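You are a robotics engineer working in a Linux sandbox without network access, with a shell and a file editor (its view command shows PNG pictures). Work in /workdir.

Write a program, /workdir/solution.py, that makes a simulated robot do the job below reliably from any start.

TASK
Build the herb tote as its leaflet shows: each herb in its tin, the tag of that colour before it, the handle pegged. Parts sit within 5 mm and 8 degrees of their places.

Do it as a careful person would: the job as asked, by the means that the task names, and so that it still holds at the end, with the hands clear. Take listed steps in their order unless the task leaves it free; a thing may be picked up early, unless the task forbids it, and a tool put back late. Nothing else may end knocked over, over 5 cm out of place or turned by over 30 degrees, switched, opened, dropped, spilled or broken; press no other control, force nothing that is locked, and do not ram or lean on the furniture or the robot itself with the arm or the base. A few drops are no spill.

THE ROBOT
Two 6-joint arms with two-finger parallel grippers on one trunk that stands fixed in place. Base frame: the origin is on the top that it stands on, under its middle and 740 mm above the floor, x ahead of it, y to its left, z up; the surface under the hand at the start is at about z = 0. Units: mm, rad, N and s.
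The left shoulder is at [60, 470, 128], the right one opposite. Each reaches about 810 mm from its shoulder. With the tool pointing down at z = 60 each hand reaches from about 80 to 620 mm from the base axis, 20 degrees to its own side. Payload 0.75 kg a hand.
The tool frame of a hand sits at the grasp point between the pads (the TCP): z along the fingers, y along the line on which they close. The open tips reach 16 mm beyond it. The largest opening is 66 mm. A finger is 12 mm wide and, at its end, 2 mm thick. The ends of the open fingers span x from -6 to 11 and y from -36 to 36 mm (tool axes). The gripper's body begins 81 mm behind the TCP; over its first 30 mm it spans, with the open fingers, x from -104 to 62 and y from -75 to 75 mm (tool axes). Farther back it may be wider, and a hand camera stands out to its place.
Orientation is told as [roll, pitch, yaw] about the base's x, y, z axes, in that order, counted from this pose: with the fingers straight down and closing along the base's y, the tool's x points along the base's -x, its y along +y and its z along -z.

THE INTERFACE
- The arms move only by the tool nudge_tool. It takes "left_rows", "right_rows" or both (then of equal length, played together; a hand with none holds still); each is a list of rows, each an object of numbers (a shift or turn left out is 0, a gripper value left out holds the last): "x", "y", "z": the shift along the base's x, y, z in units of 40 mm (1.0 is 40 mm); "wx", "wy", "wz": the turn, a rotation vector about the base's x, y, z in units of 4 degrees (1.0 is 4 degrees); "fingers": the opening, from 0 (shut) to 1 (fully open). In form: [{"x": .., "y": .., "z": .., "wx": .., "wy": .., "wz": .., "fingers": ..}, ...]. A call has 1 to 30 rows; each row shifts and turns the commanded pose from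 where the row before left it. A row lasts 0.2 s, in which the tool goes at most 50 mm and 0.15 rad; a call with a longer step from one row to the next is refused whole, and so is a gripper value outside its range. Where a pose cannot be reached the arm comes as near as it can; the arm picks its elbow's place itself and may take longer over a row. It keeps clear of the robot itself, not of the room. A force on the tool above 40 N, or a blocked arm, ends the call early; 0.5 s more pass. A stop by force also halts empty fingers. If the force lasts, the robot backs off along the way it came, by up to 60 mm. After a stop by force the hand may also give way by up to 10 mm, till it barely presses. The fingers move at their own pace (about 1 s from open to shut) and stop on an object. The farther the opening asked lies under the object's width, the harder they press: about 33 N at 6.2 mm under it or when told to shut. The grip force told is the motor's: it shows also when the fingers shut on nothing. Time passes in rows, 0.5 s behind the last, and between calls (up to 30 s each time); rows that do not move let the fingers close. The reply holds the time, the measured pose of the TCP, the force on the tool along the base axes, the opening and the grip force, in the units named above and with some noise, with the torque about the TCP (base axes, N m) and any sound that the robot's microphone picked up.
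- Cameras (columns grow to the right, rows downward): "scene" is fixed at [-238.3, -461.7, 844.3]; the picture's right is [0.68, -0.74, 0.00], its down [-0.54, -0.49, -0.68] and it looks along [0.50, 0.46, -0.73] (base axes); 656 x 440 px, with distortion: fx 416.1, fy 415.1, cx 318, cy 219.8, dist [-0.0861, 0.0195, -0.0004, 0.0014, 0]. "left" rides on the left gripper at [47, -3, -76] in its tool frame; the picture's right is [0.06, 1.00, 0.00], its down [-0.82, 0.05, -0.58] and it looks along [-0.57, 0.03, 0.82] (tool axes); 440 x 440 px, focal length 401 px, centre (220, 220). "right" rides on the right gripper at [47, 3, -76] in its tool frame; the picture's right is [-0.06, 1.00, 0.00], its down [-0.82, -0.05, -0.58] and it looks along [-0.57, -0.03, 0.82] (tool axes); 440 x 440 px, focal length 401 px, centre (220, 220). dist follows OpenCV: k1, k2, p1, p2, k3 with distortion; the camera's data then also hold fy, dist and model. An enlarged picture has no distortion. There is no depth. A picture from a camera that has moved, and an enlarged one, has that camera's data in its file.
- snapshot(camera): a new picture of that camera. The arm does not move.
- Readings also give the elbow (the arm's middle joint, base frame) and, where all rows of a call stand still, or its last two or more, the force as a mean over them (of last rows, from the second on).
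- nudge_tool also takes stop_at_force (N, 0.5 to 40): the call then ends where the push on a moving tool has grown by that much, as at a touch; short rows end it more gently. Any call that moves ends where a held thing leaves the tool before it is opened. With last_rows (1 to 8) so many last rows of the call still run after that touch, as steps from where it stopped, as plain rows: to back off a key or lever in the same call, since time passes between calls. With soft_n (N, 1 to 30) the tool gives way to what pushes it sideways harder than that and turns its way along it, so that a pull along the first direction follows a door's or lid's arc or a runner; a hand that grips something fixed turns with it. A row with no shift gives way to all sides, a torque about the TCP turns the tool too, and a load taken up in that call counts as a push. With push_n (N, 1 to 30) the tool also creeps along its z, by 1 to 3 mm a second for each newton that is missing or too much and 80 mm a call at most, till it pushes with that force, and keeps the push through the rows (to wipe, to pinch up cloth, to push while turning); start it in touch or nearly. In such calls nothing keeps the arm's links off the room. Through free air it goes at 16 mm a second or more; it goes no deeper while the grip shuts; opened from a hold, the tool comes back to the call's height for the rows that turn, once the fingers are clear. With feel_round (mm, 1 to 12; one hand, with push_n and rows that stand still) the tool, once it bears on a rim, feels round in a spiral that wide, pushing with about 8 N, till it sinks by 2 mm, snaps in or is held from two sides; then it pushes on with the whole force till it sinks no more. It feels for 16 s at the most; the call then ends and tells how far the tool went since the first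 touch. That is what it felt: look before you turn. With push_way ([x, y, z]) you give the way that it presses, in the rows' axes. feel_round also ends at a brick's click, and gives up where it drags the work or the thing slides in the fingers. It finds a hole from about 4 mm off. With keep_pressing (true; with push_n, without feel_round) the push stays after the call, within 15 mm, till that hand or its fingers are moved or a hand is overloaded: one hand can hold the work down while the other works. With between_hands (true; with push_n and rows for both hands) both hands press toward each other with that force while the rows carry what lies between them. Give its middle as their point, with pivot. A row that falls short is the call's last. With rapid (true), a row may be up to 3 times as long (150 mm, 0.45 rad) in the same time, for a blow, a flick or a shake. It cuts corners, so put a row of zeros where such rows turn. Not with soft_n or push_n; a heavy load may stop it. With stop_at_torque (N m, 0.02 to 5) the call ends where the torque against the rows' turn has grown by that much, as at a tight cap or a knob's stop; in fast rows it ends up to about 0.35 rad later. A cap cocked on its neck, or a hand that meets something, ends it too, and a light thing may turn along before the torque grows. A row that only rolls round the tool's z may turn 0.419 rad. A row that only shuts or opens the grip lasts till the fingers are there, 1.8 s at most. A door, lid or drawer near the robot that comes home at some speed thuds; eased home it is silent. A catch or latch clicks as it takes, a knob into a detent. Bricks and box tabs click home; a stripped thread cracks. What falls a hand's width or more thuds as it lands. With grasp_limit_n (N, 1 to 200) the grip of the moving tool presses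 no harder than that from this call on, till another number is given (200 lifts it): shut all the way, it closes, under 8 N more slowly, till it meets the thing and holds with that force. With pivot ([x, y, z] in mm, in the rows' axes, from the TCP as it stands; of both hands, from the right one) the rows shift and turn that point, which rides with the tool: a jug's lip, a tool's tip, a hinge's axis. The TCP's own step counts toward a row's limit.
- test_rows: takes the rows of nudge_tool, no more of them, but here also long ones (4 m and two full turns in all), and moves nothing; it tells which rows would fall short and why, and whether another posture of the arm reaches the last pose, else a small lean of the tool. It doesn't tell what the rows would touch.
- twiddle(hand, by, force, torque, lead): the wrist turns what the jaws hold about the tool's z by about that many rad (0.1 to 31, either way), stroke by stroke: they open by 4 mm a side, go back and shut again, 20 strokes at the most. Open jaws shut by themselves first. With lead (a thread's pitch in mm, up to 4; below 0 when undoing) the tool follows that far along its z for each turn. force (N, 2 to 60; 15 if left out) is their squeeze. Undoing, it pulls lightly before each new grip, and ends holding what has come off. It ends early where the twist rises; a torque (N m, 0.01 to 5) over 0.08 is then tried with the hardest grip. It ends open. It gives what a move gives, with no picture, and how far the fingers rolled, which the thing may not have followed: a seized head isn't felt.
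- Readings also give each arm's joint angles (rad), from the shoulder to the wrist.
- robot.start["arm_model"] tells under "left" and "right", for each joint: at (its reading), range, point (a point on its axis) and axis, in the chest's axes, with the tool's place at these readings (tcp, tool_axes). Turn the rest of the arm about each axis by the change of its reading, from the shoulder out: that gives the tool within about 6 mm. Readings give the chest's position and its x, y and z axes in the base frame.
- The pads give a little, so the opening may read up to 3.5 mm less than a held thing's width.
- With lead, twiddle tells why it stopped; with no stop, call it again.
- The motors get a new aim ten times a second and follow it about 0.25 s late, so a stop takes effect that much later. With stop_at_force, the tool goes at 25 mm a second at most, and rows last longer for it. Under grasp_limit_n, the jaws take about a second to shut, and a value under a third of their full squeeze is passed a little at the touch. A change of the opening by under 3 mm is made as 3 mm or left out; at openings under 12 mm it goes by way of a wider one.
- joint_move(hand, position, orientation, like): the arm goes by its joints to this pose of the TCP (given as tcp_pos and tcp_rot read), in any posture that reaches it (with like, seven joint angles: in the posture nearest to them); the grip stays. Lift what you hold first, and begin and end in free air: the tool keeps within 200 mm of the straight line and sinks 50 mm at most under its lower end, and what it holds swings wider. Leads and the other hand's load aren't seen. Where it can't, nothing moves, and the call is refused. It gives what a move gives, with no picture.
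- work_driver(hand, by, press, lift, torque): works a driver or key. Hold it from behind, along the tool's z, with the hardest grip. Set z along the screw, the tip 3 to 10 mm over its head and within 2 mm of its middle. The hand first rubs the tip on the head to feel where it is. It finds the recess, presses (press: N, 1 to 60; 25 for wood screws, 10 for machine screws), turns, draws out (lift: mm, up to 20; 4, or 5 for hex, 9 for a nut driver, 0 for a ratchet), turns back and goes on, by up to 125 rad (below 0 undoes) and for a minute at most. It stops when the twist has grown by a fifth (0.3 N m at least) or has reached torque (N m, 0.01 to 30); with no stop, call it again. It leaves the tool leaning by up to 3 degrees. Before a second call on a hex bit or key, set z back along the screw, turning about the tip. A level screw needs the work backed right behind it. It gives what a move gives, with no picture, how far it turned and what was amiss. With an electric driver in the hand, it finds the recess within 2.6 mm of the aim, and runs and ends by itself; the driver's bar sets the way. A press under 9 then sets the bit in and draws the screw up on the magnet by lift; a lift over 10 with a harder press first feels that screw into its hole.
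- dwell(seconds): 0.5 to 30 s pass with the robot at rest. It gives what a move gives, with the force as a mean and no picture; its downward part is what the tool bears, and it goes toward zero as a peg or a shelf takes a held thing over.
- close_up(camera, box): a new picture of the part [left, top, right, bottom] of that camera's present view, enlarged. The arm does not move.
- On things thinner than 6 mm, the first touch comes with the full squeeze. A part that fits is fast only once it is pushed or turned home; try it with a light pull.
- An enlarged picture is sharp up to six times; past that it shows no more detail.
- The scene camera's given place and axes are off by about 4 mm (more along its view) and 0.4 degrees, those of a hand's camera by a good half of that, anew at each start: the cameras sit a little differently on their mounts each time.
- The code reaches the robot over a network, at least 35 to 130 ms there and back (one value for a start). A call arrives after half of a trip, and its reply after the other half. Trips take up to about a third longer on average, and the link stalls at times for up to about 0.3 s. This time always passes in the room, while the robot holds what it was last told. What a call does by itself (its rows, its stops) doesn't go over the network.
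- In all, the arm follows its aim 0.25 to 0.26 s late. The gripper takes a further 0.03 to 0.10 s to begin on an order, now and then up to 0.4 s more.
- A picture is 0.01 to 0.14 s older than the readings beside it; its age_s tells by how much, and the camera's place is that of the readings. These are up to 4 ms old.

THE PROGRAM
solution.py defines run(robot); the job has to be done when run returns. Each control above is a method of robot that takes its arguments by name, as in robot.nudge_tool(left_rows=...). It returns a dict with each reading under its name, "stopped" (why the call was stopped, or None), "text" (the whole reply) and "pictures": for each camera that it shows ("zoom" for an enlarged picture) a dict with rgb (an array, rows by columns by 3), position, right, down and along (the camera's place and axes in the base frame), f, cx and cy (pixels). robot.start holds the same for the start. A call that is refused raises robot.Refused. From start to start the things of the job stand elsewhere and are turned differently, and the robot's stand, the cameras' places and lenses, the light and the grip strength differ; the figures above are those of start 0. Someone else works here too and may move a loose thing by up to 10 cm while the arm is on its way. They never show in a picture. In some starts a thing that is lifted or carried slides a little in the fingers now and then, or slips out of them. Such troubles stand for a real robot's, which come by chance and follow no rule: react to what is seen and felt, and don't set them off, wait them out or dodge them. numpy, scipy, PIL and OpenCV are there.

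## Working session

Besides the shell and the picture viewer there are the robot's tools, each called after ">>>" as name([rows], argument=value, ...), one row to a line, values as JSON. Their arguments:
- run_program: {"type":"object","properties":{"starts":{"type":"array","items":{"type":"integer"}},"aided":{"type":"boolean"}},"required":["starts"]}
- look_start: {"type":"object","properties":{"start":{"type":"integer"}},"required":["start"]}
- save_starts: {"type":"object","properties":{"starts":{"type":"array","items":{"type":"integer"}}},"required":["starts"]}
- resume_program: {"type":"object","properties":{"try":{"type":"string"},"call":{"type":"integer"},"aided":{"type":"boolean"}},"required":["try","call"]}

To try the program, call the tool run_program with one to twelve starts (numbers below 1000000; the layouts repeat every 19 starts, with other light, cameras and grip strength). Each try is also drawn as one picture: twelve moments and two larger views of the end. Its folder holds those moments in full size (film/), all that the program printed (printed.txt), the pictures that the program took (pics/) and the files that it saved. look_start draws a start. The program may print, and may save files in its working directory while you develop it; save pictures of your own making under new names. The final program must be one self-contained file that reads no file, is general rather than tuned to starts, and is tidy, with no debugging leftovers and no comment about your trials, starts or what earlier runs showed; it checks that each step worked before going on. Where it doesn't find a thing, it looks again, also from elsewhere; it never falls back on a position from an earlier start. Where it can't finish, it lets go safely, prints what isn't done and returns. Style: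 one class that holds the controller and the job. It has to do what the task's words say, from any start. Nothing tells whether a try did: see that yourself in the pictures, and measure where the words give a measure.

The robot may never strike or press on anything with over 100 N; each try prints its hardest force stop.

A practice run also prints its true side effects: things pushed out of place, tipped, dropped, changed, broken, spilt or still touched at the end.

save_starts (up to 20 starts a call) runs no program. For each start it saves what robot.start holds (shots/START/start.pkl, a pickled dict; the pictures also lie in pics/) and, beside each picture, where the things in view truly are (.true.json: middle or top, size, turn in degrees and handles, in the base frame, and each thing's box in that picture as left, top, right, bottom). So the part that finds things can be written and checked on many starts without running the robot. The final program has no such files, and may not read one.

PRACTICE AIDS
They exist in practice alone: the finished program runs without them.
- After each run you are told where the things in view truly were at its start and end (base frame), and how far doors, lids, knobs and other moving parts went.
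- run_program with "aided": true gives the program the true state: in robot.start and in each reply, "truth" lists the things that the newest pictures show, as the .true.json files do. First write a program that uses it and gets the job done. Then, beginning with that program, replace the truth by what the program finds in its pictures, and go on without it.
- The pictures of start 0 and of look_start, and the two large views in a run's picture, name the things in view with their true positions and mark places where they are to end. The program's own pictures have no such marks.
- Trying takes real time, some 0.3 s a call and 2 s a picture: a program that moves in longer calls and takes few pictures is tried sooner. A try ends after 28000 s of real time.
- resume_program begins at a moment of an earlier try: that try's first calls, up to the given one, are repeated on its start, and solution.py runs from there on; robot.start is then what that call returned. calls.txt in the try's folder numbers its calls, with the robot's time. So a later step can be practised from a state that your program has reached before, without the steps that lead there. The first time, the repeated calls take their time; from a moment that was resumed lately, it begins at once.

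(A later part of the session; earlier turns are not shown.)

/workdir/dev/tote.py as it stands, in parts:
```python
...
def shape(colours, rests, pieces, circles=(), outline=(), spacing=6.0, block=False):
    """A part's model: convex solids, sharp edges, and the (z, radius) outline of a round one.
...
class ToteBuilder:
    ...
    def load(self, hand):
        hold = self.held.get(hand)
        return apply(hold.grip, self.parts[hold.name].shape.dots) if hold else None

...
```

```bash
cd /workdir; cat src/50_plan.py; cat dev/harness.py; cat dev/scripts/b.py; cat dev/lg.sh
```

```text
    # ---------------------------------------------------------------- planning

    def seat(self, name):
        """The pose in which a part belongs, as its base stands now."""
        place = PLACES[name]
        frames = [self.where(base) @ pose(place.feature) for base in place.base]
        if len(frames) == 2:
            along, middle = unit(frames[1][:3, 3] - frames[0][:3, 3]), (frames[0][:3, 3] + frames[1][:3, 3]) / 2
            across, foot = unit(np.cross(Z, along)), np.mean([self.where(base)[:3, 3] for base in place.base], 0)
            upright = middle - np.cross(across, Z) * (np.cross(across, Z) @ (middle - foot))
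            frames = [pose(upright, np.c_[along, across, np.cross(along, across)])]
        return frames[0] @ pose(place.at)

    def goal(self, name):
        """The poses in which a part may end, and the ways there as moves of those poses."""
        place, seat = PLACES[name], self.seat(name)
        ways = [Record(moves=seat @ way.moves @ inverse(seat), cost=way.cost) for way in place.ways]
        return Record(seats=seat @ place.turns, ways=ways)

    def parking(self, name):
        """A goal on free patches of the table, where a part lies as it does now or, if held, as it is apt to."""
        model, world = self.parts[name].shape, self.obstacles("left", [name], other_arm=False)
        turn = spin(model.rests[-1 if name in BOARDS else 0][0]) if self.holder_of(name) else self.where(name)[:3, :3]
        dots = (model.dots[::len(model.dots) // 60 + 1] - model.middle) @ turn.T
        lift = -((model.corners - model.middle) @ turn[2]).min()
        frames = pose(self.random.uniform((*PARKING[0], lift), (*PARKING[1], lift), (2500, 3)), about(Z, np.arange(2500)))
        dots, world.planes[world.high[:, 2] <= 0, :, 3] = apply(frames, dots), 1e6
        room = gaps(world, dots, 0, 60.0) - 999 * ((dots[..., :2] < PARKING[0]) | (dots[..., :2] > PARKING[1])).any((1, 2))
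        best = np.argsort(0.04 * np.linalg.norm(frames[:, :3, 3] - self.middle(name), axis=1) - room)[:14]
        require((room[best] > 6).any(), "there is no room to set it down")
        return Record(seats=frames[best[room[best] > 6]] @ pose(rotation=turn) @ pose(-model.middle),
                      ways=[Record(moves=pose(np.outer((50, 20, drop), Z)), cost=drop) for drop in (2, 6)])

    def strain(self, hand, q):
        """How awkward postures are: stretched, folded, straight at the wrist or near a limit."""
        leeway = self.leeway(hand, q)
        excess = np.stack([1.0 - q[..., 2], q[..., 2] - 2.3, 0.7 - q[..., 4], 0.6 - 2 * leeway]) / 0.3
        return np.where(leeway > 0.07, (np.maximum(excess, 0) ** 2).sum(0), np.inf)

    def effort(self, hand, world, stops, widths):
        """What it costs to pass through stops, each given as tool poses and the fingers' play about the part."""
        postures = [self.solve(hand, tools) for tools, _ in stops]
        cost, least = np.max([self.strain(hand, q) for q in postures], 0), np.full(len(widths), 14.0)
        for q, (_, play) in zip(postures, stops):
            for width in np.unique(widths):
                rows = np.flatnonzero(np.isfinite(cost) & (widths == width) & (least > 1))
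                if len(rows):
                    balls = hand_balls(min(width + play, FULL_OPENING))
                    least[rows] = np.minimum(least[rows], self.clearance(hand, q[rows], world, balls, 14))
        return np.where(least > 1, cost + 32 / np.maximum(least, 1) ** 2, np.inf)

    def workspace(self, hand, name):
        """What a hand has to keep clear of at close quarters with a part."""
        world = self.obstacles(hand, [name], other_arm=False)
        world.planes[np.isin(world.owners, [herb for herb in HERBS if herb in self.built]), :, 3] += LEAVES_GIVE
        return world

    def pickings(self, hand, name, grasps):
        """For each grasp: the cost of picking the part up that way, and the play to open the fingers by."""
        world, tools = self.workspace(hand, name), self.where(name) @ grasps.tool
        costs = []
        for play in PLAYS:
            stops = [(tools @ pose(-back * Z), play) for back in (0, 18, STANDOFF + grasps.depth[0])]
            costs.append(self.effort(hand, world, stops + [(pose(LIFT * Z) @ tools, 0)], grasps.span) + 128 / play ** 2)
        return np.min(costs, 0) + grasps.cost, np.array(PLAYS)[np.argmin(costs, 0)]

    def placings(self, hand, name, grasps, goal):
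        """For each grasp: the cost of setting the part in its place, with the numbers of the best way and seat."""
        world, count = self.workspace(hand, name), len(grasps.tool)
        tools, widths = (goal.seats[:, None] @ grasps.tool).reshape(-1, 4, 4), np.tile(grasps.span, len(goal.seats))
        keys = (tools.reshape(-1, 16) @ np.cos(np.arange(16)) + widths).round(4)
        _, first, back = np.unique(keys, return_index=True, return_inverse=True)
        costs = []
        for way in goal.ways:
            stops = [(way.moves[-1] @ tools[first] @ pose(-away * Z), RELEASE)
                     for away in (0, 18, RETREAT + grasps.depth[0])]
            stops += [(move @ tools[first], 0) for move in way.moves[:-1]]
            costs.append(self.effort(hand, world, stops, widths[first])[back] + way.cost)
        costs = np.reshape(costs, (-1, count))
        return costs.min(0) + grasps.cost, np.divmod(costs.argmin(0), len(goal.seats))

    def crowding(self, grasp, others):
        """What it costs a second hand to take each of some grasps while the first holds, and then leaves, the part."""
        solids = [entry for back in (0, 20, RETREAT)
                  for entry in hand_solids(grasp.tool @ pose(-back * Z), grasp.span + RELEASE)]
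        world, least = gather(solids), np.full(len(others.tool), 14.0)
        for back in (0, 12, 30, STANDOFF):
            rows = np.flatnonzero(least > 2.5)
            least[rows] = np.minimum(least[rows], hand_gaps(world, others.tool[rows] @ pose(-back * Z),
                                                            others.span[rows] + PLAYS[0], 14))
        return np.where(least > 2.5, 70 / np.maximum(least, 1) ** 2, np.inf)

    def meeting(self, name, giver, given, taken):
        """The cost and the part's pose of the best handover between two grasps, high over the table."""
        taker, count, model = OTHER[giver], 1500, self.parts[name].shape
        turns = Rotation.random(count, random_state=2).as_matrix()
        if len(model.outline) and model.size[0] > 30:
            turns = spin(self.random.normal(size=(count, 3)) * (0.25, 0.25, 0)) @ about(Z, np.arange(count))
        middle = (given.tool[:3, 3] + taken.tool[:3, 3]) / 2
        frames = pose(self.random.uniform((200, -110, 270), (420, 110, 430), (count, 3)), turns) @ pose(-middle)
        stops = [(hand, frames @ grasp.tool @ pose(-back * Z)) for hand, grasp in ((giver, given), (taker, taken))
                 for back in (0, STANDOFF)]
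        postures = [self.solve(hand, tools) for hand, tools in stops]
        cost = sum(self.strain(hand, q) for (hand, _), q in zip(stops, postures)) / 2
        cost += 6 * np.linalg.norm(((model.middle - middle) @ turns.transpose(0, 2, 1))[:, :2], axis=1) / 100
        world = self.obstacles(giver, [name], other_arm=False)
        for k in np.argsort(cost)[:25]:
            if not np.isfinite(cost[k]):
                break
            load = apply(inverse(given.tool), model.dots)
            links = gather(self.arm_solids(giver, postures[0][k])[:7] + self.arm_solids(giver, postures[1][k])[:7])
            taking = np.array([postures[2][k], postures[3][k]])
            if min(self.clearance(giver, postures[0][k], world, hand_balls(given.width, load)).min(),
                   self.clearance(taker, taking, world, hand_balls(FULL_OPENING)).min(),
                   self.clearance(taker, taking, links, hand_balls(FULL_OPENING)).min()) > 20:
                return cost[k], frames[k]
        return np.inf, None

    def best_few(self, costs, count):
        """The cheapest rows, with chance deciding between much alike ones."""
        rows = np.argsort(costs + 0.7 * self.random.random(len(costs)))[:count]
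        return rows[np.isfinite(costs[rows])]

    def plan(self, name, goal):
        """The cheapest chain of (hand, grasp) that takes a part from where it is to its goal, or None."""
        grasps, holder = grasps_of(kind_of(name)), self.holder_of(name)
        ends = {hand: self.placings(hand, name, grasps, goal)[0] for hand in HANDS}
        chains = []
        for hand in [holder] if holder else HANDS:
            if holder:
                firsts, costs = self.present_grasp(hand), np.zeros(1)
                last = self.placings(hand, name, firsts, goal)[0]
            else:
                firsts, last = Record(**vars(grasps)), ends[hand] - grasps.cost
                costs, firsts.play = self.pickings(hand, name, grasps)
            k = np.argmin(costs + last)
            chains.append(Record(cost=costs[k] + last[k], steps=[(hand, chosen_rows(firsts, k))], done=True))
            chains += [Record(cost=costs[k], steps=[(hand, chosen_rows(firsts, k))], done=False)
                       for k in self.best_few(costs, 8)]
        best = min((chain for chain in chains if chain.done), key=lambda chain: chain.cost)
        chains = [chain for chain in chains if not chain.done]
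        for _ in range(2):
            finished, onward = [], []
            for chain in sorted(chains, key=lambda chain: chain.cost)[:24]:
                taker = OTHER[chain.steps[-1][0]]
                if chain.cost + HANDOVER + min(ends[hand].min() for hand in HANDS) >= best.cost:
                    break
                rows = np.r_[self.best_few(ends[taker], 90), self.best_few(0.15 * grasps.cost, 70)]
                crowding = chain.cost + HANDOVER + self.crowding(chain.steps[-1][1], chosen_rows(grasps, rows))
                for group, costs in ((finished, crowding + ends[taker][rows]), (onward, crowding + grasps.cost[rows])):
                    group += [Record(cost=costs[k], steps=chain.steps + [(taker, chosen_rows(grasps, rows[k]))])
                              for k in self.best_few(costs, 4)]
            for chain in sorted(finished, key=lambda chain: chain.cost)[:20]:
                chain.meetings = []
                for (giver, given), (_, taken) in zip(chain.steps, chain.steps[1:]):
                    cost, frame = self.meeting(name, giver, given, taken) if chain.cost < best.cost else (0, None)
                    chain.cost, chain.meetings = chain.cost + cost, chain.meetings + [frame]
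                best = chain if chain.cost < best.cost else best
            chains = onward
        return best if np.isfinite(best.cost) else None

    def holder_of(self, name):
        return next((hand for hand, hold in self.held.items() if hold.name == name), None)

    def present_grasp(self, hand):
        hold = self.held[hand]
        return Record(tool=inverse(hold.grip)[None], cost=np.zeros(1),
                      **{key: np.array([getattr(hold.grasp, key)]) for key in ("width", "span", "depth")})


# ==================================================================== development harness
import os, pickle, time, traceback
np.set_printoptions(precision=1, suppress=True, linewidth=250)
START = int(os.getcwd().split('start')[-1].split('_')[0]) if 'start' in os.getcwd() else -1


def fmt(v):
    if isinstance(v, (float, np.floating)): return f'{v:.2f}'
    if isinstance(v, np.ndarray): return str(v[:3, 3]) if v.shape == (4, 4) else str(v) if v.size <= 6 else f'<{v.shape}>'
    if isinstance(v, Record): return ''
    if isinstance(v, (list, tuple)): return ','.join(v) if v and all(isinstance(x, str) for x in v) else f'#{len(v)}'
    return str(v)


class Dev(ToteBuilder):
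    calls, depth, shots, truth, pictures, patience = 0, 0, 0, None, True, 8

    def say(s, *a):
        with open('log.txt', 'a') as f: print(f'{s.calls:4d} {time.process_time():4.0f} ' + ' ' * s.depth, *a, file=f)

    def call(s, name, **k):
        r = super().call(name, **k); s.calls += 1; s.reply = r
        if r.get('truth'): s.truth = r['truth']
        odd = [l for l in r['text'].split('\n') if l.strip() and not l.startswith(('left_', 'right_', 'chest', 'time', 'stops so far')) and 'joints allow' not in l]
        if name != 'close_up' and (r.get('stopped') or odd): s.say('!!', name, r.get('stopped'), ' | '.join(odd)[:300])
        return r

    def keep(s, label):
        pickle.dump({k: v for k, v in vars(s).items() if k not in ('robot', 'reply')}, open(f'ck_{label.replace(" ", "_")}.pkl', 'wb')); s.say('CHECKPOINT', label, s.calls)

    @classmethod
    def load_from(cls, robot, path):
        s = object.__new__(cls); vars(s).update(pickle.load(open(path, 'rb'))); s.robot = robot; s.depth = s.trouble_count = 0
        for n, p in s.parts.items(): p.shape = SHAPES[kind_of(n)]
        return s

    def fit(s, bodies, views, worlds=None):
        before = [b.pose for b in bodies]
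        r = super().fit(bodies, views, worlds)
        if worlds is None and hasattr(s, 'stocked'):
            s.shots += 1
            s.say(f'fit#{s.shots}', ''.join(v.camera[0] for v in views), ' '.join(
                f'[{b.name} s{b.support:.2f} n{b.seen} d{step_between(p @ pose(b.model.middle), b.pose @ pose(b.model.middle)) * np.repeat([1, 57.3], 3)}]' for b, p in zip(bodies, before)))
            if r and s.pictures:
                ims = []
                for k, v in enumerate(r.views):
                    sc = 440 / v.rgb.shape[0]; im = cv2.resize(v.rgb[..., ::-1], None, fx=sc, fy=sc); m = r.marks.view == k
                    pts = np.zeros((0, 3)); 
                    for p, a in zip((s.project(v, r.marks.points[m]) + .5) * sc, r.agreement[m]): cv2.circle(im, (int(p[0]), int(p[1])), 1, (0, 255, 0) if a > .3 else (0, 0, 255), -1)
                    ims.append(im)
                os.makedirs('dbg', exist_ok=True); cv2.imwrite(f'dbg/{s.shots:03d}.jpg', np.hstack(ims), [1, 85])
        return r

    def set_fingers(s, hand, opening, squeeze=200):
        c = s.calls; super().set_fingers(hand, opening, squeeze)
        if s.calls > c and opening < 66: s.say('fingers', hand, round(float(opening), 1), '->', s.width[hand], s.reply[hand + '_finger_force'])

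    def advance(s, hand, goal, way):
        r = super().advance(hand, goal, way)
        s.say(f'advance short {r:.1f} err', step_between(goal, s.tool(hand)) * np.repeat([1, 57.3], 3), 'F', np.array(s.reply.get(hand + '_contact_force', 0)), 'w', s.width[hand]); return r

    def peck(s, hand, tool, spots, back, within):
        super().peck(hand, tool, spots, back, within)
        s.say('peck', *(apply(s.tool(hand), spots) - apply(tool, spots)), 'F', np.array(s.reply[hand + '_contact_force']))

    def attempt(s, action, name):
        ok = super().attempt(action, name)
        if not ok:
            s.say('TROUBLE', name, s.troubles[name]); s.trouble_count = getattr(s, 'trouble_count', 0) + 1
            if s.trouble_count < 7: print(s.calls, name, s.troubles[name])
            if s.trouble_count >= s.patience: raise SystemError('patience')
        elif action == s.install: s.keep(name)
        return ok

    def colour_shares(s, name, views):
        r = super().colour_shares(name, views); s.say('shares', name, r if r is None else f'{r[0]:.2f} {r.max():.2f} {r.mean():.2f}'); return r

    def plan(s, name, goal):
        c = super().plan(name, goal)
        s.say('plan', name, c and (round(float(c.cost), 1), [f"{h} w{g.width:.0f} at{apply(g.tool, np.array([2.5, 0, 11])).round()} z{g.tool[:3, 2]}" for h, g in c.steps])); return c

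    def travel(s, hand, q):
        ok = super().travel(hand, q)
        if not ok: s.say('travel failed', hand, np.round(q, 2).tolist(), 'clear', s.clearance(hand, np.array([s.joints(hand), q]), s.obstacles(hand), hand_balls(s.width[hand], s.load(hand))))
        return ok


def traced(name, short=False):
    def method(s, *a, **k):
        if not short: s.say('>', name, *map(fmt, a))
        s.depth += 1
        try: r = getattr(super(Dev, s), name)(*a, **k)
        finally: s.depth -= 1
        if short: s.say(name, *map(fmt, a[:1]), '=', fmt(r) if not isinstance(r, tuple) else ' '.join(map(fmt, r)))
        elif r is not None and not isinstance(r, Record): s.say('<', name, fmt(r))
        return r
    setattr(Dev, name, method)


for name_ in ('locate', 'pick', 'hand_over', 'put', 'insert', 'let_go', 'is_home', 'set_aside'): traced(name_)
for name_ in ('settle', 'misfit', 'find', 'line_up'): traced(name_, True)


def begin(robot, args):
    if args and args[0].endswith('.pkl'): return Dev.load_from(robot, '/workdir/runs/' + args[0])
    s = Dev(robot); s.take_stock(); s.stocked = True; s.keep('stock'); return s


def attempt(s, f, *a):
    try: f(*a); return True
    except RuntimeError as e: s.say('TROUBLE', e); print(*a, e)
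    except Exception: s.say(traceback.format_exc()); print(traceback.format_exc()[-500:])


def run(robot):
    args = ARGS
    try:
        s = begin(robot, args)
        for names in STEPS:
            if not s.do_step(names) or names[0] in args: break
        for hand in HANDS: s.rest(hand)
        print('left:', [n for n in PLACES if n not in s.built][:3], s.calls)
    except SystemError: print('gave up', s.calls)
    except Exception: print(traceback.format_exc()[-500:])
#!/bin/bash
# lg.sh RUN FROM TO : log lines between call numbers, without noise
awk -v a=$2 -v b=$3 '$1>=a && $1<=b' /workdir/runs/$1/log.txt | grep -v -E "${4:-settle|shares}" | sed -E 's/^ *([0-9]+) +[0-9]+ +/\1 /; s/ +/ /g; s/\[ /[/g; s/ \]/]/g; s/-0\. /0 /g; s/\. / /g; s/ \[floor[^]]*\]\]//' | cut -c1-${W:-170}
```

```bash
cd /workdir; dev/lg.sh 020_start27 1754 1900 'settle|shares|fingers' | head -90; ls runs/020_start27 runs/020_start27/film | head -70
```

```text
1754 > put handle left
1759 fit#211 sr [handle s0.57 n137 d[1.9 0.8 1.6 1.2 0.2 -0.7]] [board 1 s0.55 n189 d[0.7 -1.4 -0.1 0.3 0.8 0.4]] [board 2 s0.61 n73 d[-0.1 1.9 -0.2 -0.8 -0.2 -0.]]
1759 fit#212 sr [handle s0.53 n141 d[1.2 3.9 1.3 1.4 -0.3 -0.4]] [board 1 s0.64 n187 d[0.8 -0.3 -1.2 -0.1 0.8 0.7]] [board 2 s0.63 n78 d[1.1 1.4 0.3 -0.7 0.1 -0.1]]
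1759 fit#213 sr [handle s0.61 n135 d[4.1 0.7 1.8 1.3 -0.5 -0.4]] [board 1 s0.65 n188 d[1.1 0.2 -1.3 -0.2 0.8 0.8]] [board 2 s0.65 n78 d[1.5 2.6 0.1 -1.1 0 -0.2]]
1759 line_up handle = 2.77
1759 > insert handle left 0.40
1765 fit#214 srr [handle s0.70 n183 d[0 -0.4 -0.8 -0.6 0.5 -0.3]] [board 1 s0.62 n348 d[0.2 0.4 0 0.1 -0.1 0.3]] [board 2 s0.72 n50 d[0.3 0.1 0 0.1 0 -0.]]
1765 line_up handle = 1.06
1768 peck [-3.2 5.8 -0.9] F [1.8 -7.5 1.2]
1770 advance short -0.0 err [0.5 0.4 0.3 -0.3 0.2 0.3] F [2.1 -6.9 1.3] w 17.0
1772 fit#215 sr [handle s0.74 n113 d[-0.8 0.7 -0.1 0.3 0.1 -0.2]] [board 1 s0.63 n266 d[-1.8 2.9 0.2 -1.5 -1.1 0.]] [board 2 s0.01 n7 d[0.2 0.2 0 0 0 0.]]
1781 advance short 0.0 err [-0.4 -0.3 0.1 -0.1 0.2 0.1] F [1.1 -5.9 1.1] w 17.0
1783 fit#216 sr [handle s0.74 n118 d[-0.5 0.7 0.1 0.2 0.3 -0.2]] [board 1 s0.64 n267 d[-0.2 0.1 0 -0.1 -0.1 -0.1]] [board 2 s0.00 n0 d[0 0 0 0 0 0.]]
1783 < insert True
1783 > insert handle left 0.40
1797 fit#217 slrrr [handle s0.55 n152 d[-1.8 0.9 -2.1 1 0.6 0.1]] [board 1 s0.52 n77 d[1.1 -2.3 -0.2 0.9 0.6 0.1]] [board 2 s0.59 n345 d[0.9 -2.7 -1.8 0.9 0 0.2]]
1797 fit#218 slrrr [handle s0.61 n151 d[-1.4 0.4 -3.1 0.2 0.7 -0.1]] [board 1 s0.57 n72 d[2.9 -5.2 -0.8 2 1.4 0.]] [board 2 s0.62 n335 d[1.4 -3.2 -2.5 0.6 -0.3 0.4]]
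1797 fit#219 slrrr [handle s0.59 n152 d[-1.2 -0.5 -4.6 -0.1 0.9 -0.1]] [board 1 s0.61 n59 d[1.9 -4.4 -3.4 1.5 1.4 -0.]] [board 2 s0.56 n336 d[0.6 -4.7 -2.2 0.2 0.3 0.3]]
1797 line_up handle = 1.59
1805 peck [2.5 -4.9 -1.7] F [-1.6 5.6 -3.8]
1807 advance short 0.7 err [-0.2 0.7 0.2 0 0.1 -0.1] F [-0.4 5.8 -3.2] w 17.0
1810 fit#220 slr [handle s0.55 n76 d[-1.3 0 0.6 0.3 0.3 -0.]] [board 1 s0.00 n0 d[0 0 0 0 0 0.]] [board 2 s0.64 n153 d[1.1 -1.1 -0.2 0.3 0.3 0.]]
1810 fit#221 slr [handle s0.56 n76 d[-1.4 -0.2 0.4 -0.1 0.5 0.]] [board 1 s0.00 n0 d[0 0 0 0 0 0.]] [board 2 s0.64 n153 d[1 -1.6 -0.1 0.2 0.3 0.]]
1810 fit#222 slr [handle s0.57 n84 d[-1.6 -0.5 1.6 -1.4 3.2 -0.3]] [board 1 s0.00 n0 d[0 0 0 0 0 0.]] [board 2 s0.66 n150 d[1 -1.8 -1.4 0.2 0.2 -0.]]
1815 advance short 0.9 err [-1.2 0.3 -0.6 -0.1 0 -0.1] F [-1.7 5.8 -2.] w 17.0
1818 fit#223 slr [handle s0.67 n67 d[0.9 -1.7 -0.7 -0.4 -0.1 0.1]] [board 1 s0.00 n0 d[0 0 0 0 0 0.]] [board 2 s0.68 n143 d[-0.8 0.8 -0.3 -0.6 -0.4 0.]]
1818 < insert True
1818 > let_go left
1821 > is_home handle
1832 fit#224 slrlll [handle s0.62 n841 d[-0.4 -3.3 2.2 0.3 -0.2 -0.4]] [board 1 s0.72 n324 d[-1.2 -0.2 1.2 -0.2 -0.4 -0.7]] [board 2 s0.61 n592 d[-1.7 -0.9 0.8 0.3 0.2 0.
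1832 misfit handle = 3.25 0.01
1832 < is_home True
1832 CHECKPOINT handle 1832
1832 > locate peg 1
1837 fit#225 srl [peg 1 s0.73 n101 d[-0.1 0.2 -0.2 0.3 0 -0.]]
1837 misfit peg 1 = 226.44 0.00
1837 plan peg 1 (3.7, ['left w14 at[0 0 33.] z[0 0 -1.]'])
1837 > pick peg 1 left 
1843 fit#226 l [peg 1 s0.64 n19 d[0.8 -0.5 0.3 -0.4 -0.5 -0.]]
1845 fit#227 l [peg 1 s0.82 n37 d[0.2 -0.4 0.1 -1.3 -0.7 -0.]]
1851 advance short 0.4 err [-0.1 0.5 0.4 0.2 0.1 0.2] F [0.9 -1.4 1.9] w 29.9
1853 > put peg 1 left
1861 fit#228 slrr [peg 1 s0.59 n157 d[1.3 -1 -1.6 1 0.8 0.1]] [handle s0.72 n208 d[0.3 0 0 -0.1 0 0.1]]
1861 fit#229 slrr [peg 1 s0.55 n160 d[2.2 -2.1 -3.9 0.9 0.8 0.3]] [handle s0.66 n219 d[-0.6 1.4 0.8 -0.1 0.2 0.2]]
1861 fit#230 slrr [peg 1 s0.59 n154 d[1.6 -1.6 -2 1.7 1.6 0.4]] [handle s0.73 n203 d[0.6 -0.8 0.3 -0.3 0.1 0.1]]
1861 line_up peg 1 = 2.46
1861 > insert peg 1 left 0.40
1867 fit#231 slrr [peg 1 s0.57 n150 d[0.1 0.5 -1.9 -0.6 0.2 0.]] [handle s0.64 n197 d[1.5 -1.8 0.9 0.3 0.1 0.1]]
1867 fit#232 slrr [peg 1 s0.53 n151 d[0.4 0.3 -3.1 0.5 0.8 0.2]] [handle s0.65 n198 d[1.9 -1.9 0.7 0.5 0.1 0.1]]
1867 fit#233 slrr [peg 1 s0.56 n159 d[0.5 0.7 -3.3 1.1 0.6 0.2]] [handle s0.65 n197 d[2.6 -1.3 -0.5 1 0 0.3]]
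1867 line_up peg 1 = 4.95
1878 peck [0.8 -2.4 -7.1] F [0 0 4.9]
1878 advance short -2.1 err [0.2 -0.3 -2.1 0.4 0.3 -0.1] F [0 0 4.9] w 12.6
1881 fit#234 slr [peg 1 s0.67 n81 d[-0.7 0.1 1.8 -0.1 -0.6 0.]] [handle s0.75 n147 d[-0.2 0.8 -1.3 -0.2 -0.1 0.]]
1882 advance short 5.8 err [-0.2 -0.8 5.8 -0.9 -0.2 -0.1] F [0.2 -3.8 9.] w 12.6
1885 fit#235 slr [peg 1 s0.71 n88 d[-0.2 0.3 0.4 0.1 0 0.]] [handle s0.75 n149 d[-0.2 0.4 -0.2 0 0 0.]]
1885 < insert False
1885 > insert peg 1 left 0.60
1893 fit#236 slrrr [peg 1 s0.56 n180 d[1.2 0.6 -1.9 0.4 0.2 -0.1]] [handle s0.63 n239 d[0.6 -1.3 1.5 0.2 0.2 0.]]
1893 fit#237 slrrr [peg 1 s0.55 n181 d[1.4 0.4 -2.7 0.6 0.2 -0.1]] [handle s0.63 n236 d[0.8 -1.5 0.7 0.6 0.5 0.]]
1893 fit#238 slrrr [peg 1 s0.46 n185 d[1.3 -0.1 -4.5 1.6 0.8 0.1]] [handle s0.61 n237 d[0.1 -2.2 2.8 -0.1 0.4 -0.2]]
1893 line_up peg 1 = 3.54
runs/020_start27:
calls.txt
ck_basil.pkl
ck_blue_tag.pkl
ck_blue_tin.pkl
ck_board_1.pkl
ck_board_2.pkl
ck_chives.pkl
ck_handle.pkl
ck_holder.pkl
ck_parsley.pkl
ck_peg_1.pkl
ck_peg_2.pkl
ck_pink_tag.pkl
ck_pink_tin.pkl
ck_sage.pkl
ck_slat_1.pkl
ck_slat_2.pkl
ck_stock.pkl
ck_white_tag.pkl
ck_white_tin.pkl
ck_yellow_tag.pkl
ck_yellow_tin.pkl
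dbg
film
film.png
log.txt
pics
printed.txt
solution.py

runs/020_start27/film:
00_0s.png
01_89s.png
02_162s.png
03_341s.png
04_660s.png
05_911s.png
06_1264s.png
07_1557s.png
08_2127s.png
09_2903s.png
10_3229s.png
11_3690s.png
```

```bash
cd /workdir; cat > dev/dm.py <<'E'
import sys, cv2, numpy as np
# dm.py RUN out N N N ... : stack dbg pictures
run, out, *ns = sys.argv[1:]
ims = [cv2.imread(f'/workdir/runs/{run}/dbg/{int(n):03d}.jpg') for n in ns]
w = max(i.shape[1] for i in ims)
ims = [np.pad(i, ((0, 0), (0, w - i.shape[1]), (0, 0))) for i in ims]
im = np.vstack(ims); s = min(1, 2000 / w)
cv2.imwrite(f'/workdir/view/{out}.png', cv2.resize(im, None, fx=s, fy=s, interpolation=cv2.INTER_AREA))
E
python3 dev/dm.py 020_start27 a 214 217 224 231; cat src/30_camera.py
```

```text
    # ---------------------------------------------------------------- cameras

    @staticmethod
    def given_pose(picture):
        axes = np.array([picture["right"], picture["down"], picture["along"]], float).T
        return pose(picture["position"], Rotation.from_matrix(axes).as_matrix())

    def place_view(self, view):
        """Works out where the camera truly was."""
        view.tool = view.given
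        if view.camera in HANDS:
            view.tool = self.tool(view.camera, self.motors(view.camera, view.told[view.camera]) + self.offset[view.camera])
        view.pose = view.tool @ self.mount[view.camera]

    def look(self, camera, window=None):
        """A picture without distortion: all that the camera sees, or an enlarged window of it."""
        height, width = self.lens[camera]["rgb"].shape[:2]
        window = [0, 0, width, height] if window is None else [int(round(edge)) for edge in window]
        picture = self.call("close_up", camera=camera, box=window)["pictures"]["zoom"]
        if camera in HANDS:
            self.told[camera] = self.given_pose(picture) @ inverse(self.given_mount[camera])
            self.read[camera] = self.motors(camera, self.told[camera])
        return self.view_of(camera, picture)

    def view_of(self, camera, picture):
        """A picture's lens, with the camera and the arms as they stand now."""
        view = Record(camera=camera, rgb=np.ascontiguousarray(picture["rgb"], np.uint8), focal=picture["f"],
                      size=np.array(picture["rgb"].shape[1::-1]), centre=np.array([picture["cx"], picture["cy"]]) - 0.5,
                      given=self.given_pose(picture), told=dict(self.told), width=dict(self.width))
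        self.place_view(view)
        return view

    def look_at(self, camera, points, border=1.08):
        """An enlarged picture round some points, or None where the camera can't have them in view."""
        whole = self.view_of(camera, self.lens[camera])
        pixels, size = self.project(whole, points), whole.size
        if ((pixels > 0) & (pixels < size)).all(1).mean() < 0.1:
            return None
        low, high = np.clip(pixels.min(0), 0, size), np.clip(pixels.max(0), 0, size)
        half = size / 2 * np.clip(((high - low) / size).max() * border, 1 / 6, 1)
        middle = np.clip((low + high) / 2, half, size - half)
        return self.look(camera, np.r_[middle - half, middle + half])

    @staticmethod
    def project(view, points):
        local = (points - view.pose[:3, 3]) @ view.pose[:3, :3]
        return local[..., :2] / np.maximum(local[..., 2:], 1.0) * view.focal + view.centre

    @staticmethod
    def rays(view, pixels):
        return np.c_[(pixels - view.centre) / view.focal, np.ones(len(pixels))] @ view.pose[:3, :3].T

    def aiming(self, hand, eyes, targets, rolls):
        """Joint angles that put the hand's camera at the eyes, facing the targets."""
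        along = unit(np.asarray(targets, float) - eyes)
        outward = unit((eyes - SHOULDER[hand]) * [1, 1, 0])
        right = unit(np.cross(-outward - Z, along))
        axes = np.stack([right, np.cross(along, right), along], -1) @ about(Z, rolls)
        return self.solve(hand, pose(eyes, axes) @ inverse(self.mount[hand]))

    def vantages(self, hand, target, near, far, count=5000):
        """Free postures in which the hand's camera faces a spot."""
        ways = unit(self.random.normal(size=(count, 3)))
        ways[:, 2] = np.abs(ways[:, 2])
        eyes = target + ways * self.random.uniform(near, far, (count, 1))
        q = self.aiming(hand, eyes, target, self.random.uniform(-np.pi, np.pi, count))
        q = q[(self.leeway(hand, q) > 0.1) & (q[:, 4] > 0.55) & (np.abs(q[:, 0] + 0.3 * SIDE[hand]) < 1.6)][:160]
        return q[self.clearance(hand, q, self.obstacles(hand), hand_balls(FULL_OPENING), 36) > 35] if len(q) else q
```

View /workdir/view/a.png

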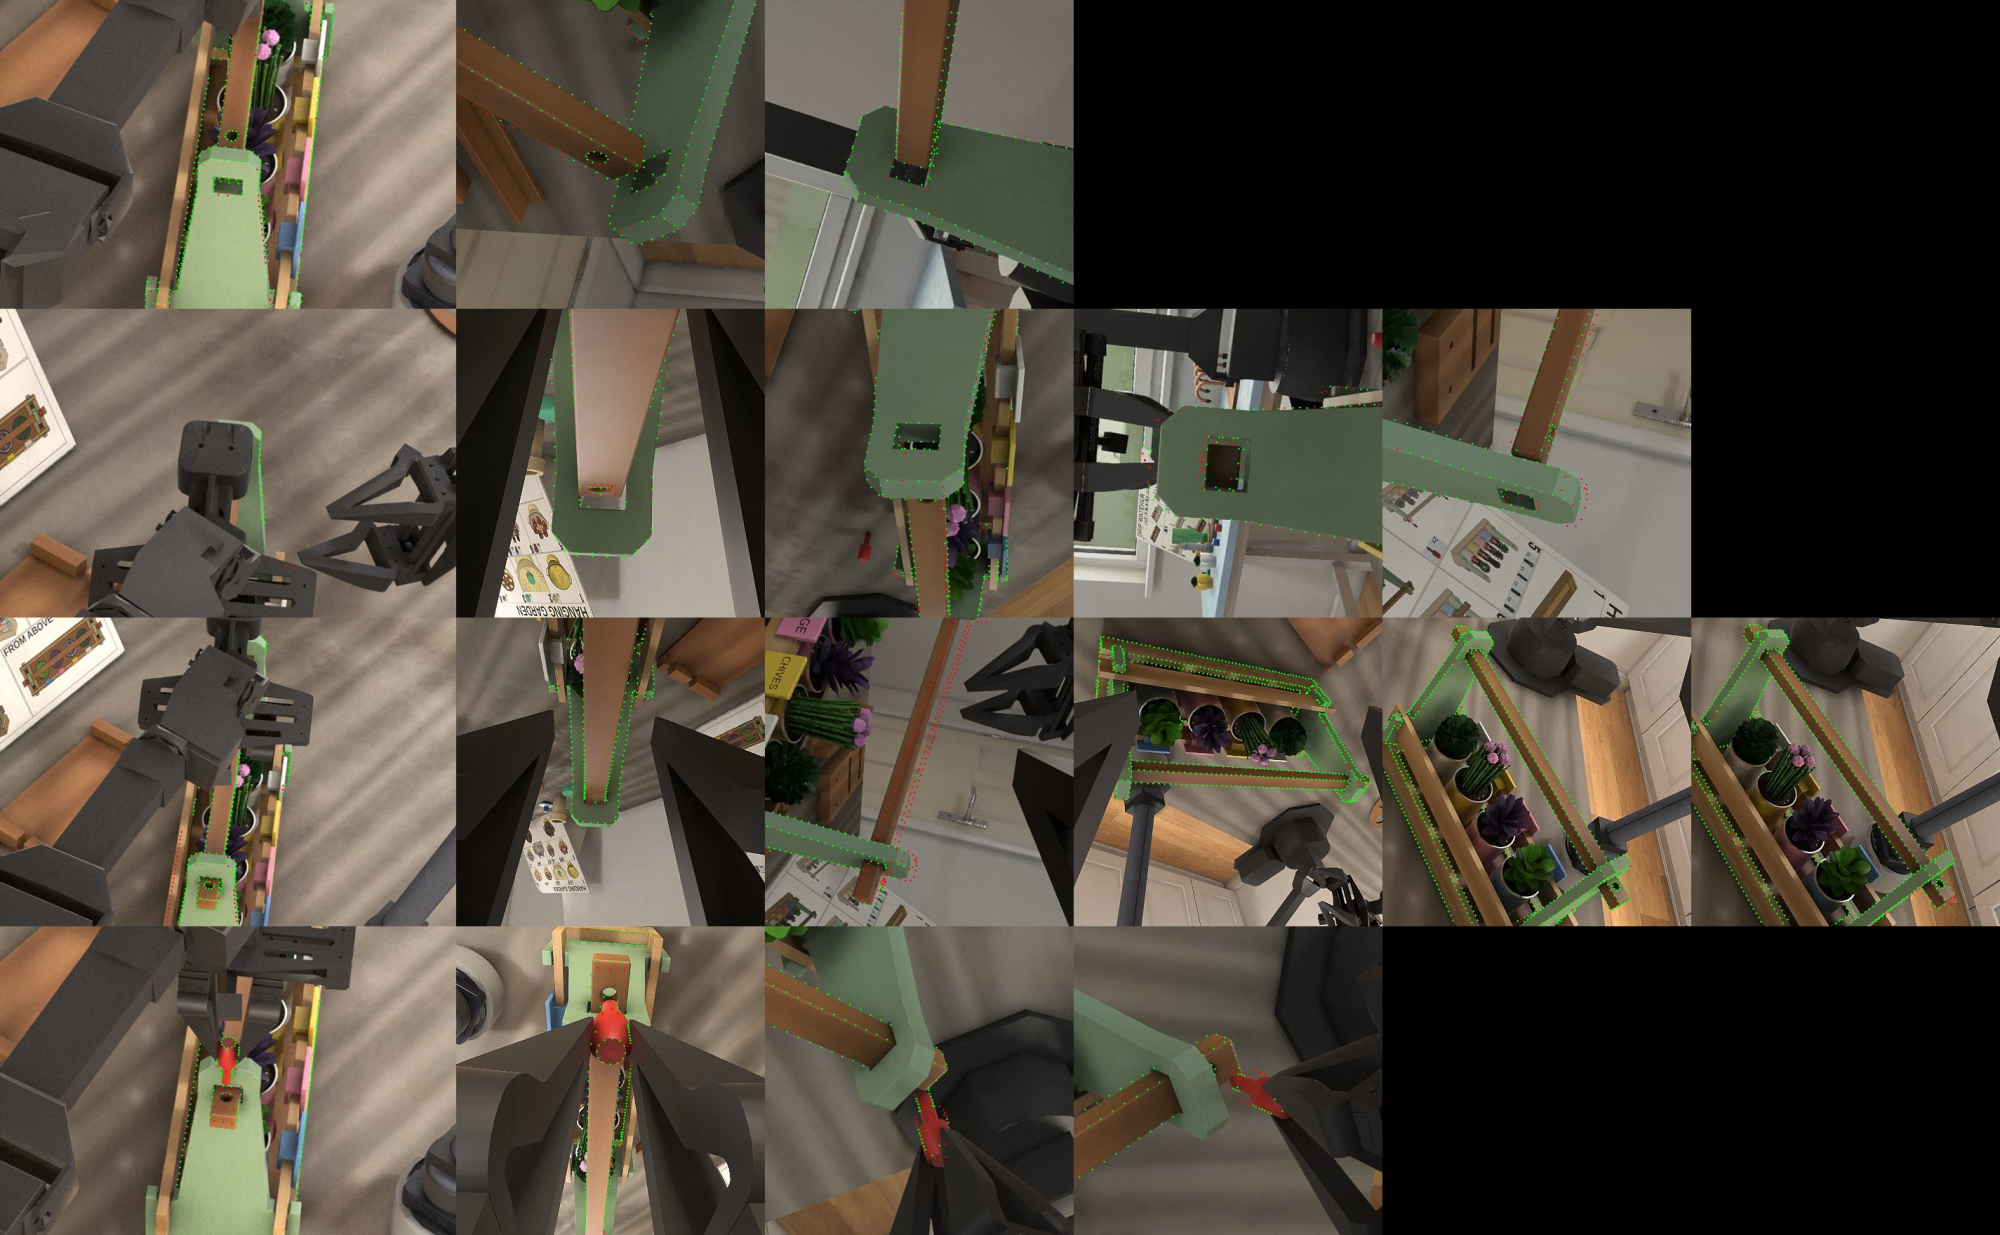

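```bash
cd /workdir; python3 - <<'E'
import json,glob
for f in sorted(glob.glob('shots/2/pics/*scene.true.json')+glob.glob('shots/5/pics/*.true.json'))[:3]:
    t=json.load(open(f))
    for e in (t if isinstance(t,list) else t.get('things',t)):
        if 'peg' in str(e) or 'handle' in e.get('name',''): print(f,e)
E
dev/lg.sh 020_start31 1780 2100 'settle|shares|fingers|fit#' | head -80
```

```text
shots/2/pics/000_scene.true.json {'name': 'tote handle', 'centre': [477.0, -16.0, 26.0], 'size': [368.0, 18.0, 14.0], 'yaw': -88.0, 'tilt': 0, 'foot_top_z': [19.0, 33.0], 'box': [287, 166, 343, 230]}
shots/2/pics/000_scene.true.json {'name': 'red wooden peg', 'centre': [490.0, 203.0, 20.0], 'size': [14.0, 14.0, 40.0], 'yaw': 35.0, 'tilt': 0, 'foot_top_z': [0.0, 40.0]}
shots/2/pics/000_scene.true.json {'name': 'red wooden peg', 'centre': [360.0, 142.0, 20.0], 'size': [14.0, 14.0, 40.0], 'yaw': 36.0, 'tilt': 0, 'foot_top_z': [0.0, 40.0]}
shots/5/pics/000_left.true.json {'name': 'tote handle', 'centre': [483.0, 97.0, 26.0], 'size': [368.0, 18.0, 14.0], 'yaw': -94.0, 'tilt': 0, 'foot_top_z': [19.0, 33.0]}
shots/5/pics/000_left.true.json {'name': 'red wooden peg', 'centre': [429.0, 574.0, 20.0], 'size': [14.0, 14.0, 40.0], 'yaw': 114.0, 'tilt': 0, 'foot_top_z': [0.0, 40.0], 'box': [378, 89, 407, 116]}
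shots/5/pics/000_left.true.json {'name': 'red wooden peg', 'centre': [493.0, 314.0, 20.0], 'size': [14.0, 14.0, 40.0], 'yaw': 168.0, 'tilt': 0, 'foot_top_z': [0.0, 40.0], 'box': [82, 153, 97, 181]}
shots/5/pics/000_right.true.json {'name': 'tote handle', 'centre': [483.0, 97.0, 26.0], 'size': [368.0, 18.0, 14.0], 'yaw': -94.0, 'tilt': 0, 'foot_top_z': [19.0, 33.0]}
shots/5/pics/000_right.true.json {'name': 'red wooden peg', 'centre': [429.0, 574.0, 20.0], 'size': [14.0, 14.0, 40.0], 'yaw': 114.0, 'tilt': 0, 'foot_top_z': [0.0, 40.0]}
shots/5/pics/000_right.true.json {'name': 'red wooden peg', 'centre': [493.0, 314.0, 20.0], 'size': [14.0, 14.0, 40.0], 'yaw': 168.0, 'tilt': 0, 'foot_top_z': [0.0, 40.0]}
1781 < insert True
1781 > let_go left
1784 > is_home handle
1795 misfit handle = 2.43 0.01
1795 < is_home True
1795 CHECKPOINT handle 1795
1795 > locate peg 1
1799 misfit peg 1 = 407.30 0.01
1799 plan peg 1 (4.6, ['left w14 at[0 0 33.] z[0 0 -1.]'])
1799 > pick peg 1 left 
1811 advance short 0.3 err [-0.8 0.1 0.3 0.1 0 0.3] F [0.5 -0.2 2.4] w 29.9
1813 > put peg 1 left
1820 line_up peg 1 = 3.37
1820 > insert peg 1 left 0.40
1831 line_up peg 1 = 1.52
1835 peck [0.6 -1.7 -6.] F [1 1.6 0.]
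1835 advance short -1.0 err [-0.2 -0.4 -1 0.6 -0.3 -0.3] F [1 1.6 0.] w 12.6
1839 advance short 0.4 err [-0.7 0.5 0.4 0.2 0 -0.1] F [0.6 -4.7 2.5] w 12.6
1842 < insert True
1842 > let_go left
1845 > is_home peg 1
1851 misfit peg 1 = 4.14 0.02
1851 < is_home False
1851 TROUBLE peg 1 it did not come to rest in its place
1851 > locate peg 2
1856 misfit peg 2 = 505.59 0.02
1856 plan peg 2 (3.8, ['left w14 at[0 0 33.] z[0 -0.7 -0.7]'])
1856 > pick peg 2 left 
1869 advance short 0.1 err [0.7 -0.5 0.7 0.1 -0.4 0.] F [-4.4 1 1.3] w 29.9
1874 > put peg 2 left
1883 line_up peg 2 = 1.54
1883 > insert peg 2 left 0.40
1897 line_up peg 2 = 2.00
1907 peck [1.5 -0.4 -3.8] F [0.4 0.1 2.4]
1908 advance short 0.6 err [0.2 1.5 0.6 0 -0.3 0.1] F [3.3 -10.7 3.3] w 12.2
1912 advance short -0.8 err [0.3 1.2 -0.8 0.3 0.2 0.] F [3.5 -10.5 1.8] w 12.2
1915 < insert True
1915 > let_go left
1918 > is_home peg 2
1924 misfit peg 2 = 4.02 0.02
1924 < is_home False
1924 TROUBLE peg 2 it did not come to rest in its place
1924 > locate peg 1
1932 misfit peg 1 = 4.43 0.02
1932 plan peg 1 None
1932 TROUBLE peg 1 no way to hold it was found
1932 > locate peg 2
1938 misfit peg 2 = 4.02 0.02
1938 plan peg 2 (1.9, ['right w14 at[0 0 33.] z[-0.9 0 -0.5]'])
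1938 > pick peg 2 right 
1953 advance short 0.6 err [0.7 -0.7 -0.6 0.1 0.1 -0.2] F [1.1 -1 1.9] w 29.9
1958 > put peg 2 right
1963 line_up peg 2 = 1.99
1963 > insert peg 2 right 0.40
1973 line_up peg 2 = 2.69
1982 peck [0.7 0.1 -6.8] F [-1.5 0.2 1.1]
1982 advance short -2.0 err [0.8 0.2 -2 -0.4 1.4 -1.2] F [-1.5 0.2 1.1] w 12.2
1987 advance short 0.2 err [0.2 -0.2 0.2 -0.1 0.3 -0.2] F [2.7 0.4 0.9] w 12.2
1990 < insert True
1990 > let_go right
1993 > is_home peg 2
2000 misfit peg 2 = 3.74 0.02
2000 < is_home True
2000 CHECKPOINT peg 2 2000
2000 > locate peg 1
2006 misfit peg 1 = 2.33 0.02
2006 > is_home peg 1
2013 misfit peg 1 = 4.00 0.03
2013 < is_home False
2013 TROUBLE peg 1 it did not come to rest in its place
2013 > locate peg 1
2018 misfit peg 1 = 3.72 0.02
2018 > is_home peg 1
2025 misfit peg 1 = 4.01 0.02
2025 < is_home False
2025 TROUBLE peg 1 it did not come to rest in its place
2025 > locate peg 1
2029 misfit peg 1 = 3.57 0.02
2029 > is_home peg 1
2035 misfit peg 1 = 4.03 0.02
```

```bash
cd /workdir; dev/lg.sh 020_start31 1820 1851 'settle|shares|fingers' | grep fit; grep -n "close_up" runs/020_start31/calls.txt | sed -n '1,3p'; ls runs/020_start31/pics | tail -3; ls runs/020_start31/pics | wc -l
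```

```text
1820 fit#220 slr [peg 1 s0.59 n106 d[-0.8 0.7 0 -0.2 0.5 0.2]] [handle s0.70 n180 d[0.5 0.1 -0.8 0.1 0 0.1]]
1820 fit#221 slr [peg 1 s0.59 n108 d[-0.7 0.9 -0.1 1 0.7 0.1]] [handle s0.71 n180 d[0.8 0.4 -1.6 0.3 0.1 0.2]]
1820 fit#222 slr [peg 1 s0.71 n113 d[-2.5 0.9 -0.4 1.5 1.5 1.1]] [handle s0.71 n184 d[-0.5 1.3 -2.1 0.5 0.2 0.2]]
1831 fit#223 slrrrr [peg 1 s0.67 n207 d[1.6 -0.2 1.1 1.1 0.5 -0.6]] [handle s0.67 n320 d[1.3 0.2 0.5 0 0 0.1]]
1838 fit#224 slr [peg 1 s0.73 n67 d[-1 0.6 -2 0.9 0.3 0.5]] [handle s0.66 n194 d[0.3 -1.5 -0.1 0 0 0.2]]
1842 fit#225 slr [peg 1 s0.73 n67 d[0.2 0.1 -0.2 1 -0.3 -0.]] [handle s0.67 n194 d[-0.2 0 -0.3 0 -0.1 0.1]]
1851 fit#226 slrl [peg 1 s0.73 n91 d[-0.6 0.6 -2.5 -0.9 -0.3 -0.]] [handle s0.68 n258 d[-0.7 0.6 1.4 0.1 0 -0.]]
1851 fit#227 slrl [peg 1 s0.73 n91 d[-0.3 0.4 -2.5 -0.8 -0.1 0.]] [handle s0.67 n258 d[-0.4 0.4 1.7 0.1 -0.2 -0.]]
1851 fit#228 slrl [peg 1 s0.74 n91 d[-0.4 0.6 -2.6 -0.7 -0.1 0.]] [handle s0.68 n258 d[-0.4 0.7 1.5 0.4 -0.5 -0.]]
1851 misfit peg 1 = 4.14 0.02
7:7 22.4 s close_up
9:9 29.0 s close_up
12:12 37.0 s close_up
997_zoom.png
999_zoom.json
999_zoom.png
1446
```

```bash
cd /workdir; ls runs/020_start31/pics | grep -E '^18[0-5][0-9]_zoom.png'; python3 dev/mont.py view/a.png 4 1 runs/020_start31/pics/18{16,19,20,25,28,31,48,51}_zoom.png 2>&1 | tail -1; cat dev/mont.py
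```

```text
1806_zoom.png
1807_zoom.png
1808_zoom.png
1817_zoom.png
1818_zoom.png
1819_zoom.png
1821_zoom.png
1822_zoom.png
1825_zoom.png
1829_zoom.png
1833_zoom.png
1847_zoom.png
1848_zoom.png
1853_zoom.png
1854_zoom.png
1858_zoom.png
1859_zoom.png
AttributeError: 'NoneType' object has no attribute 'shape'
import cv2,sys,numpy as np
def mont(files,cols,out,scale=1.0,labels=None):
    ims=[cv2.imread(f) if isinstance(f,str) else f for f in files]
    h=max(i.shape[0] for i in ims); w=max(i.shape[1] for i in ims)
    rows=(len(ims)+cols-1)//cols
    M=np.zeros((rows*h,cols*w,3),np.uint8)
    for k,i in enumerate(ims):
        i=i.copy()
        lab=labels[k] if labels else (files[k].split('/')[-1] if isinstance(files[k],str) else str(k))
        cv2.putText(i,lab,(4,14),cv2.FONT_HERSHEY_SIMPLEX,0.45,(0,255,255),1)
        M[k//cols*h:k//cols*h+i.shape[0],k%cols*w:k%cols*w+i.shape[1]]=i
    if scale!=1: M=cv2.resize(M,None,fx=scale,fy=scale,interpolation=cv2.INTER_AREA if scale<1 else cv2.INTER_CUBIC)
    cv2.imwrite(out,M)
if __name__=='__main__':
    mont(sys.argv[4:],int(sys.argv[2]),sys.argv[1],float(sys.argv[3]))
```

```bash
cd /workdir; python3 dev/mont.py view/a.png 3 1.3 runs/020_start31/pics/18{19,25,29,33,47,48}_zoom.png 2>&1 | tail -1
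```

```text
(no output)
```

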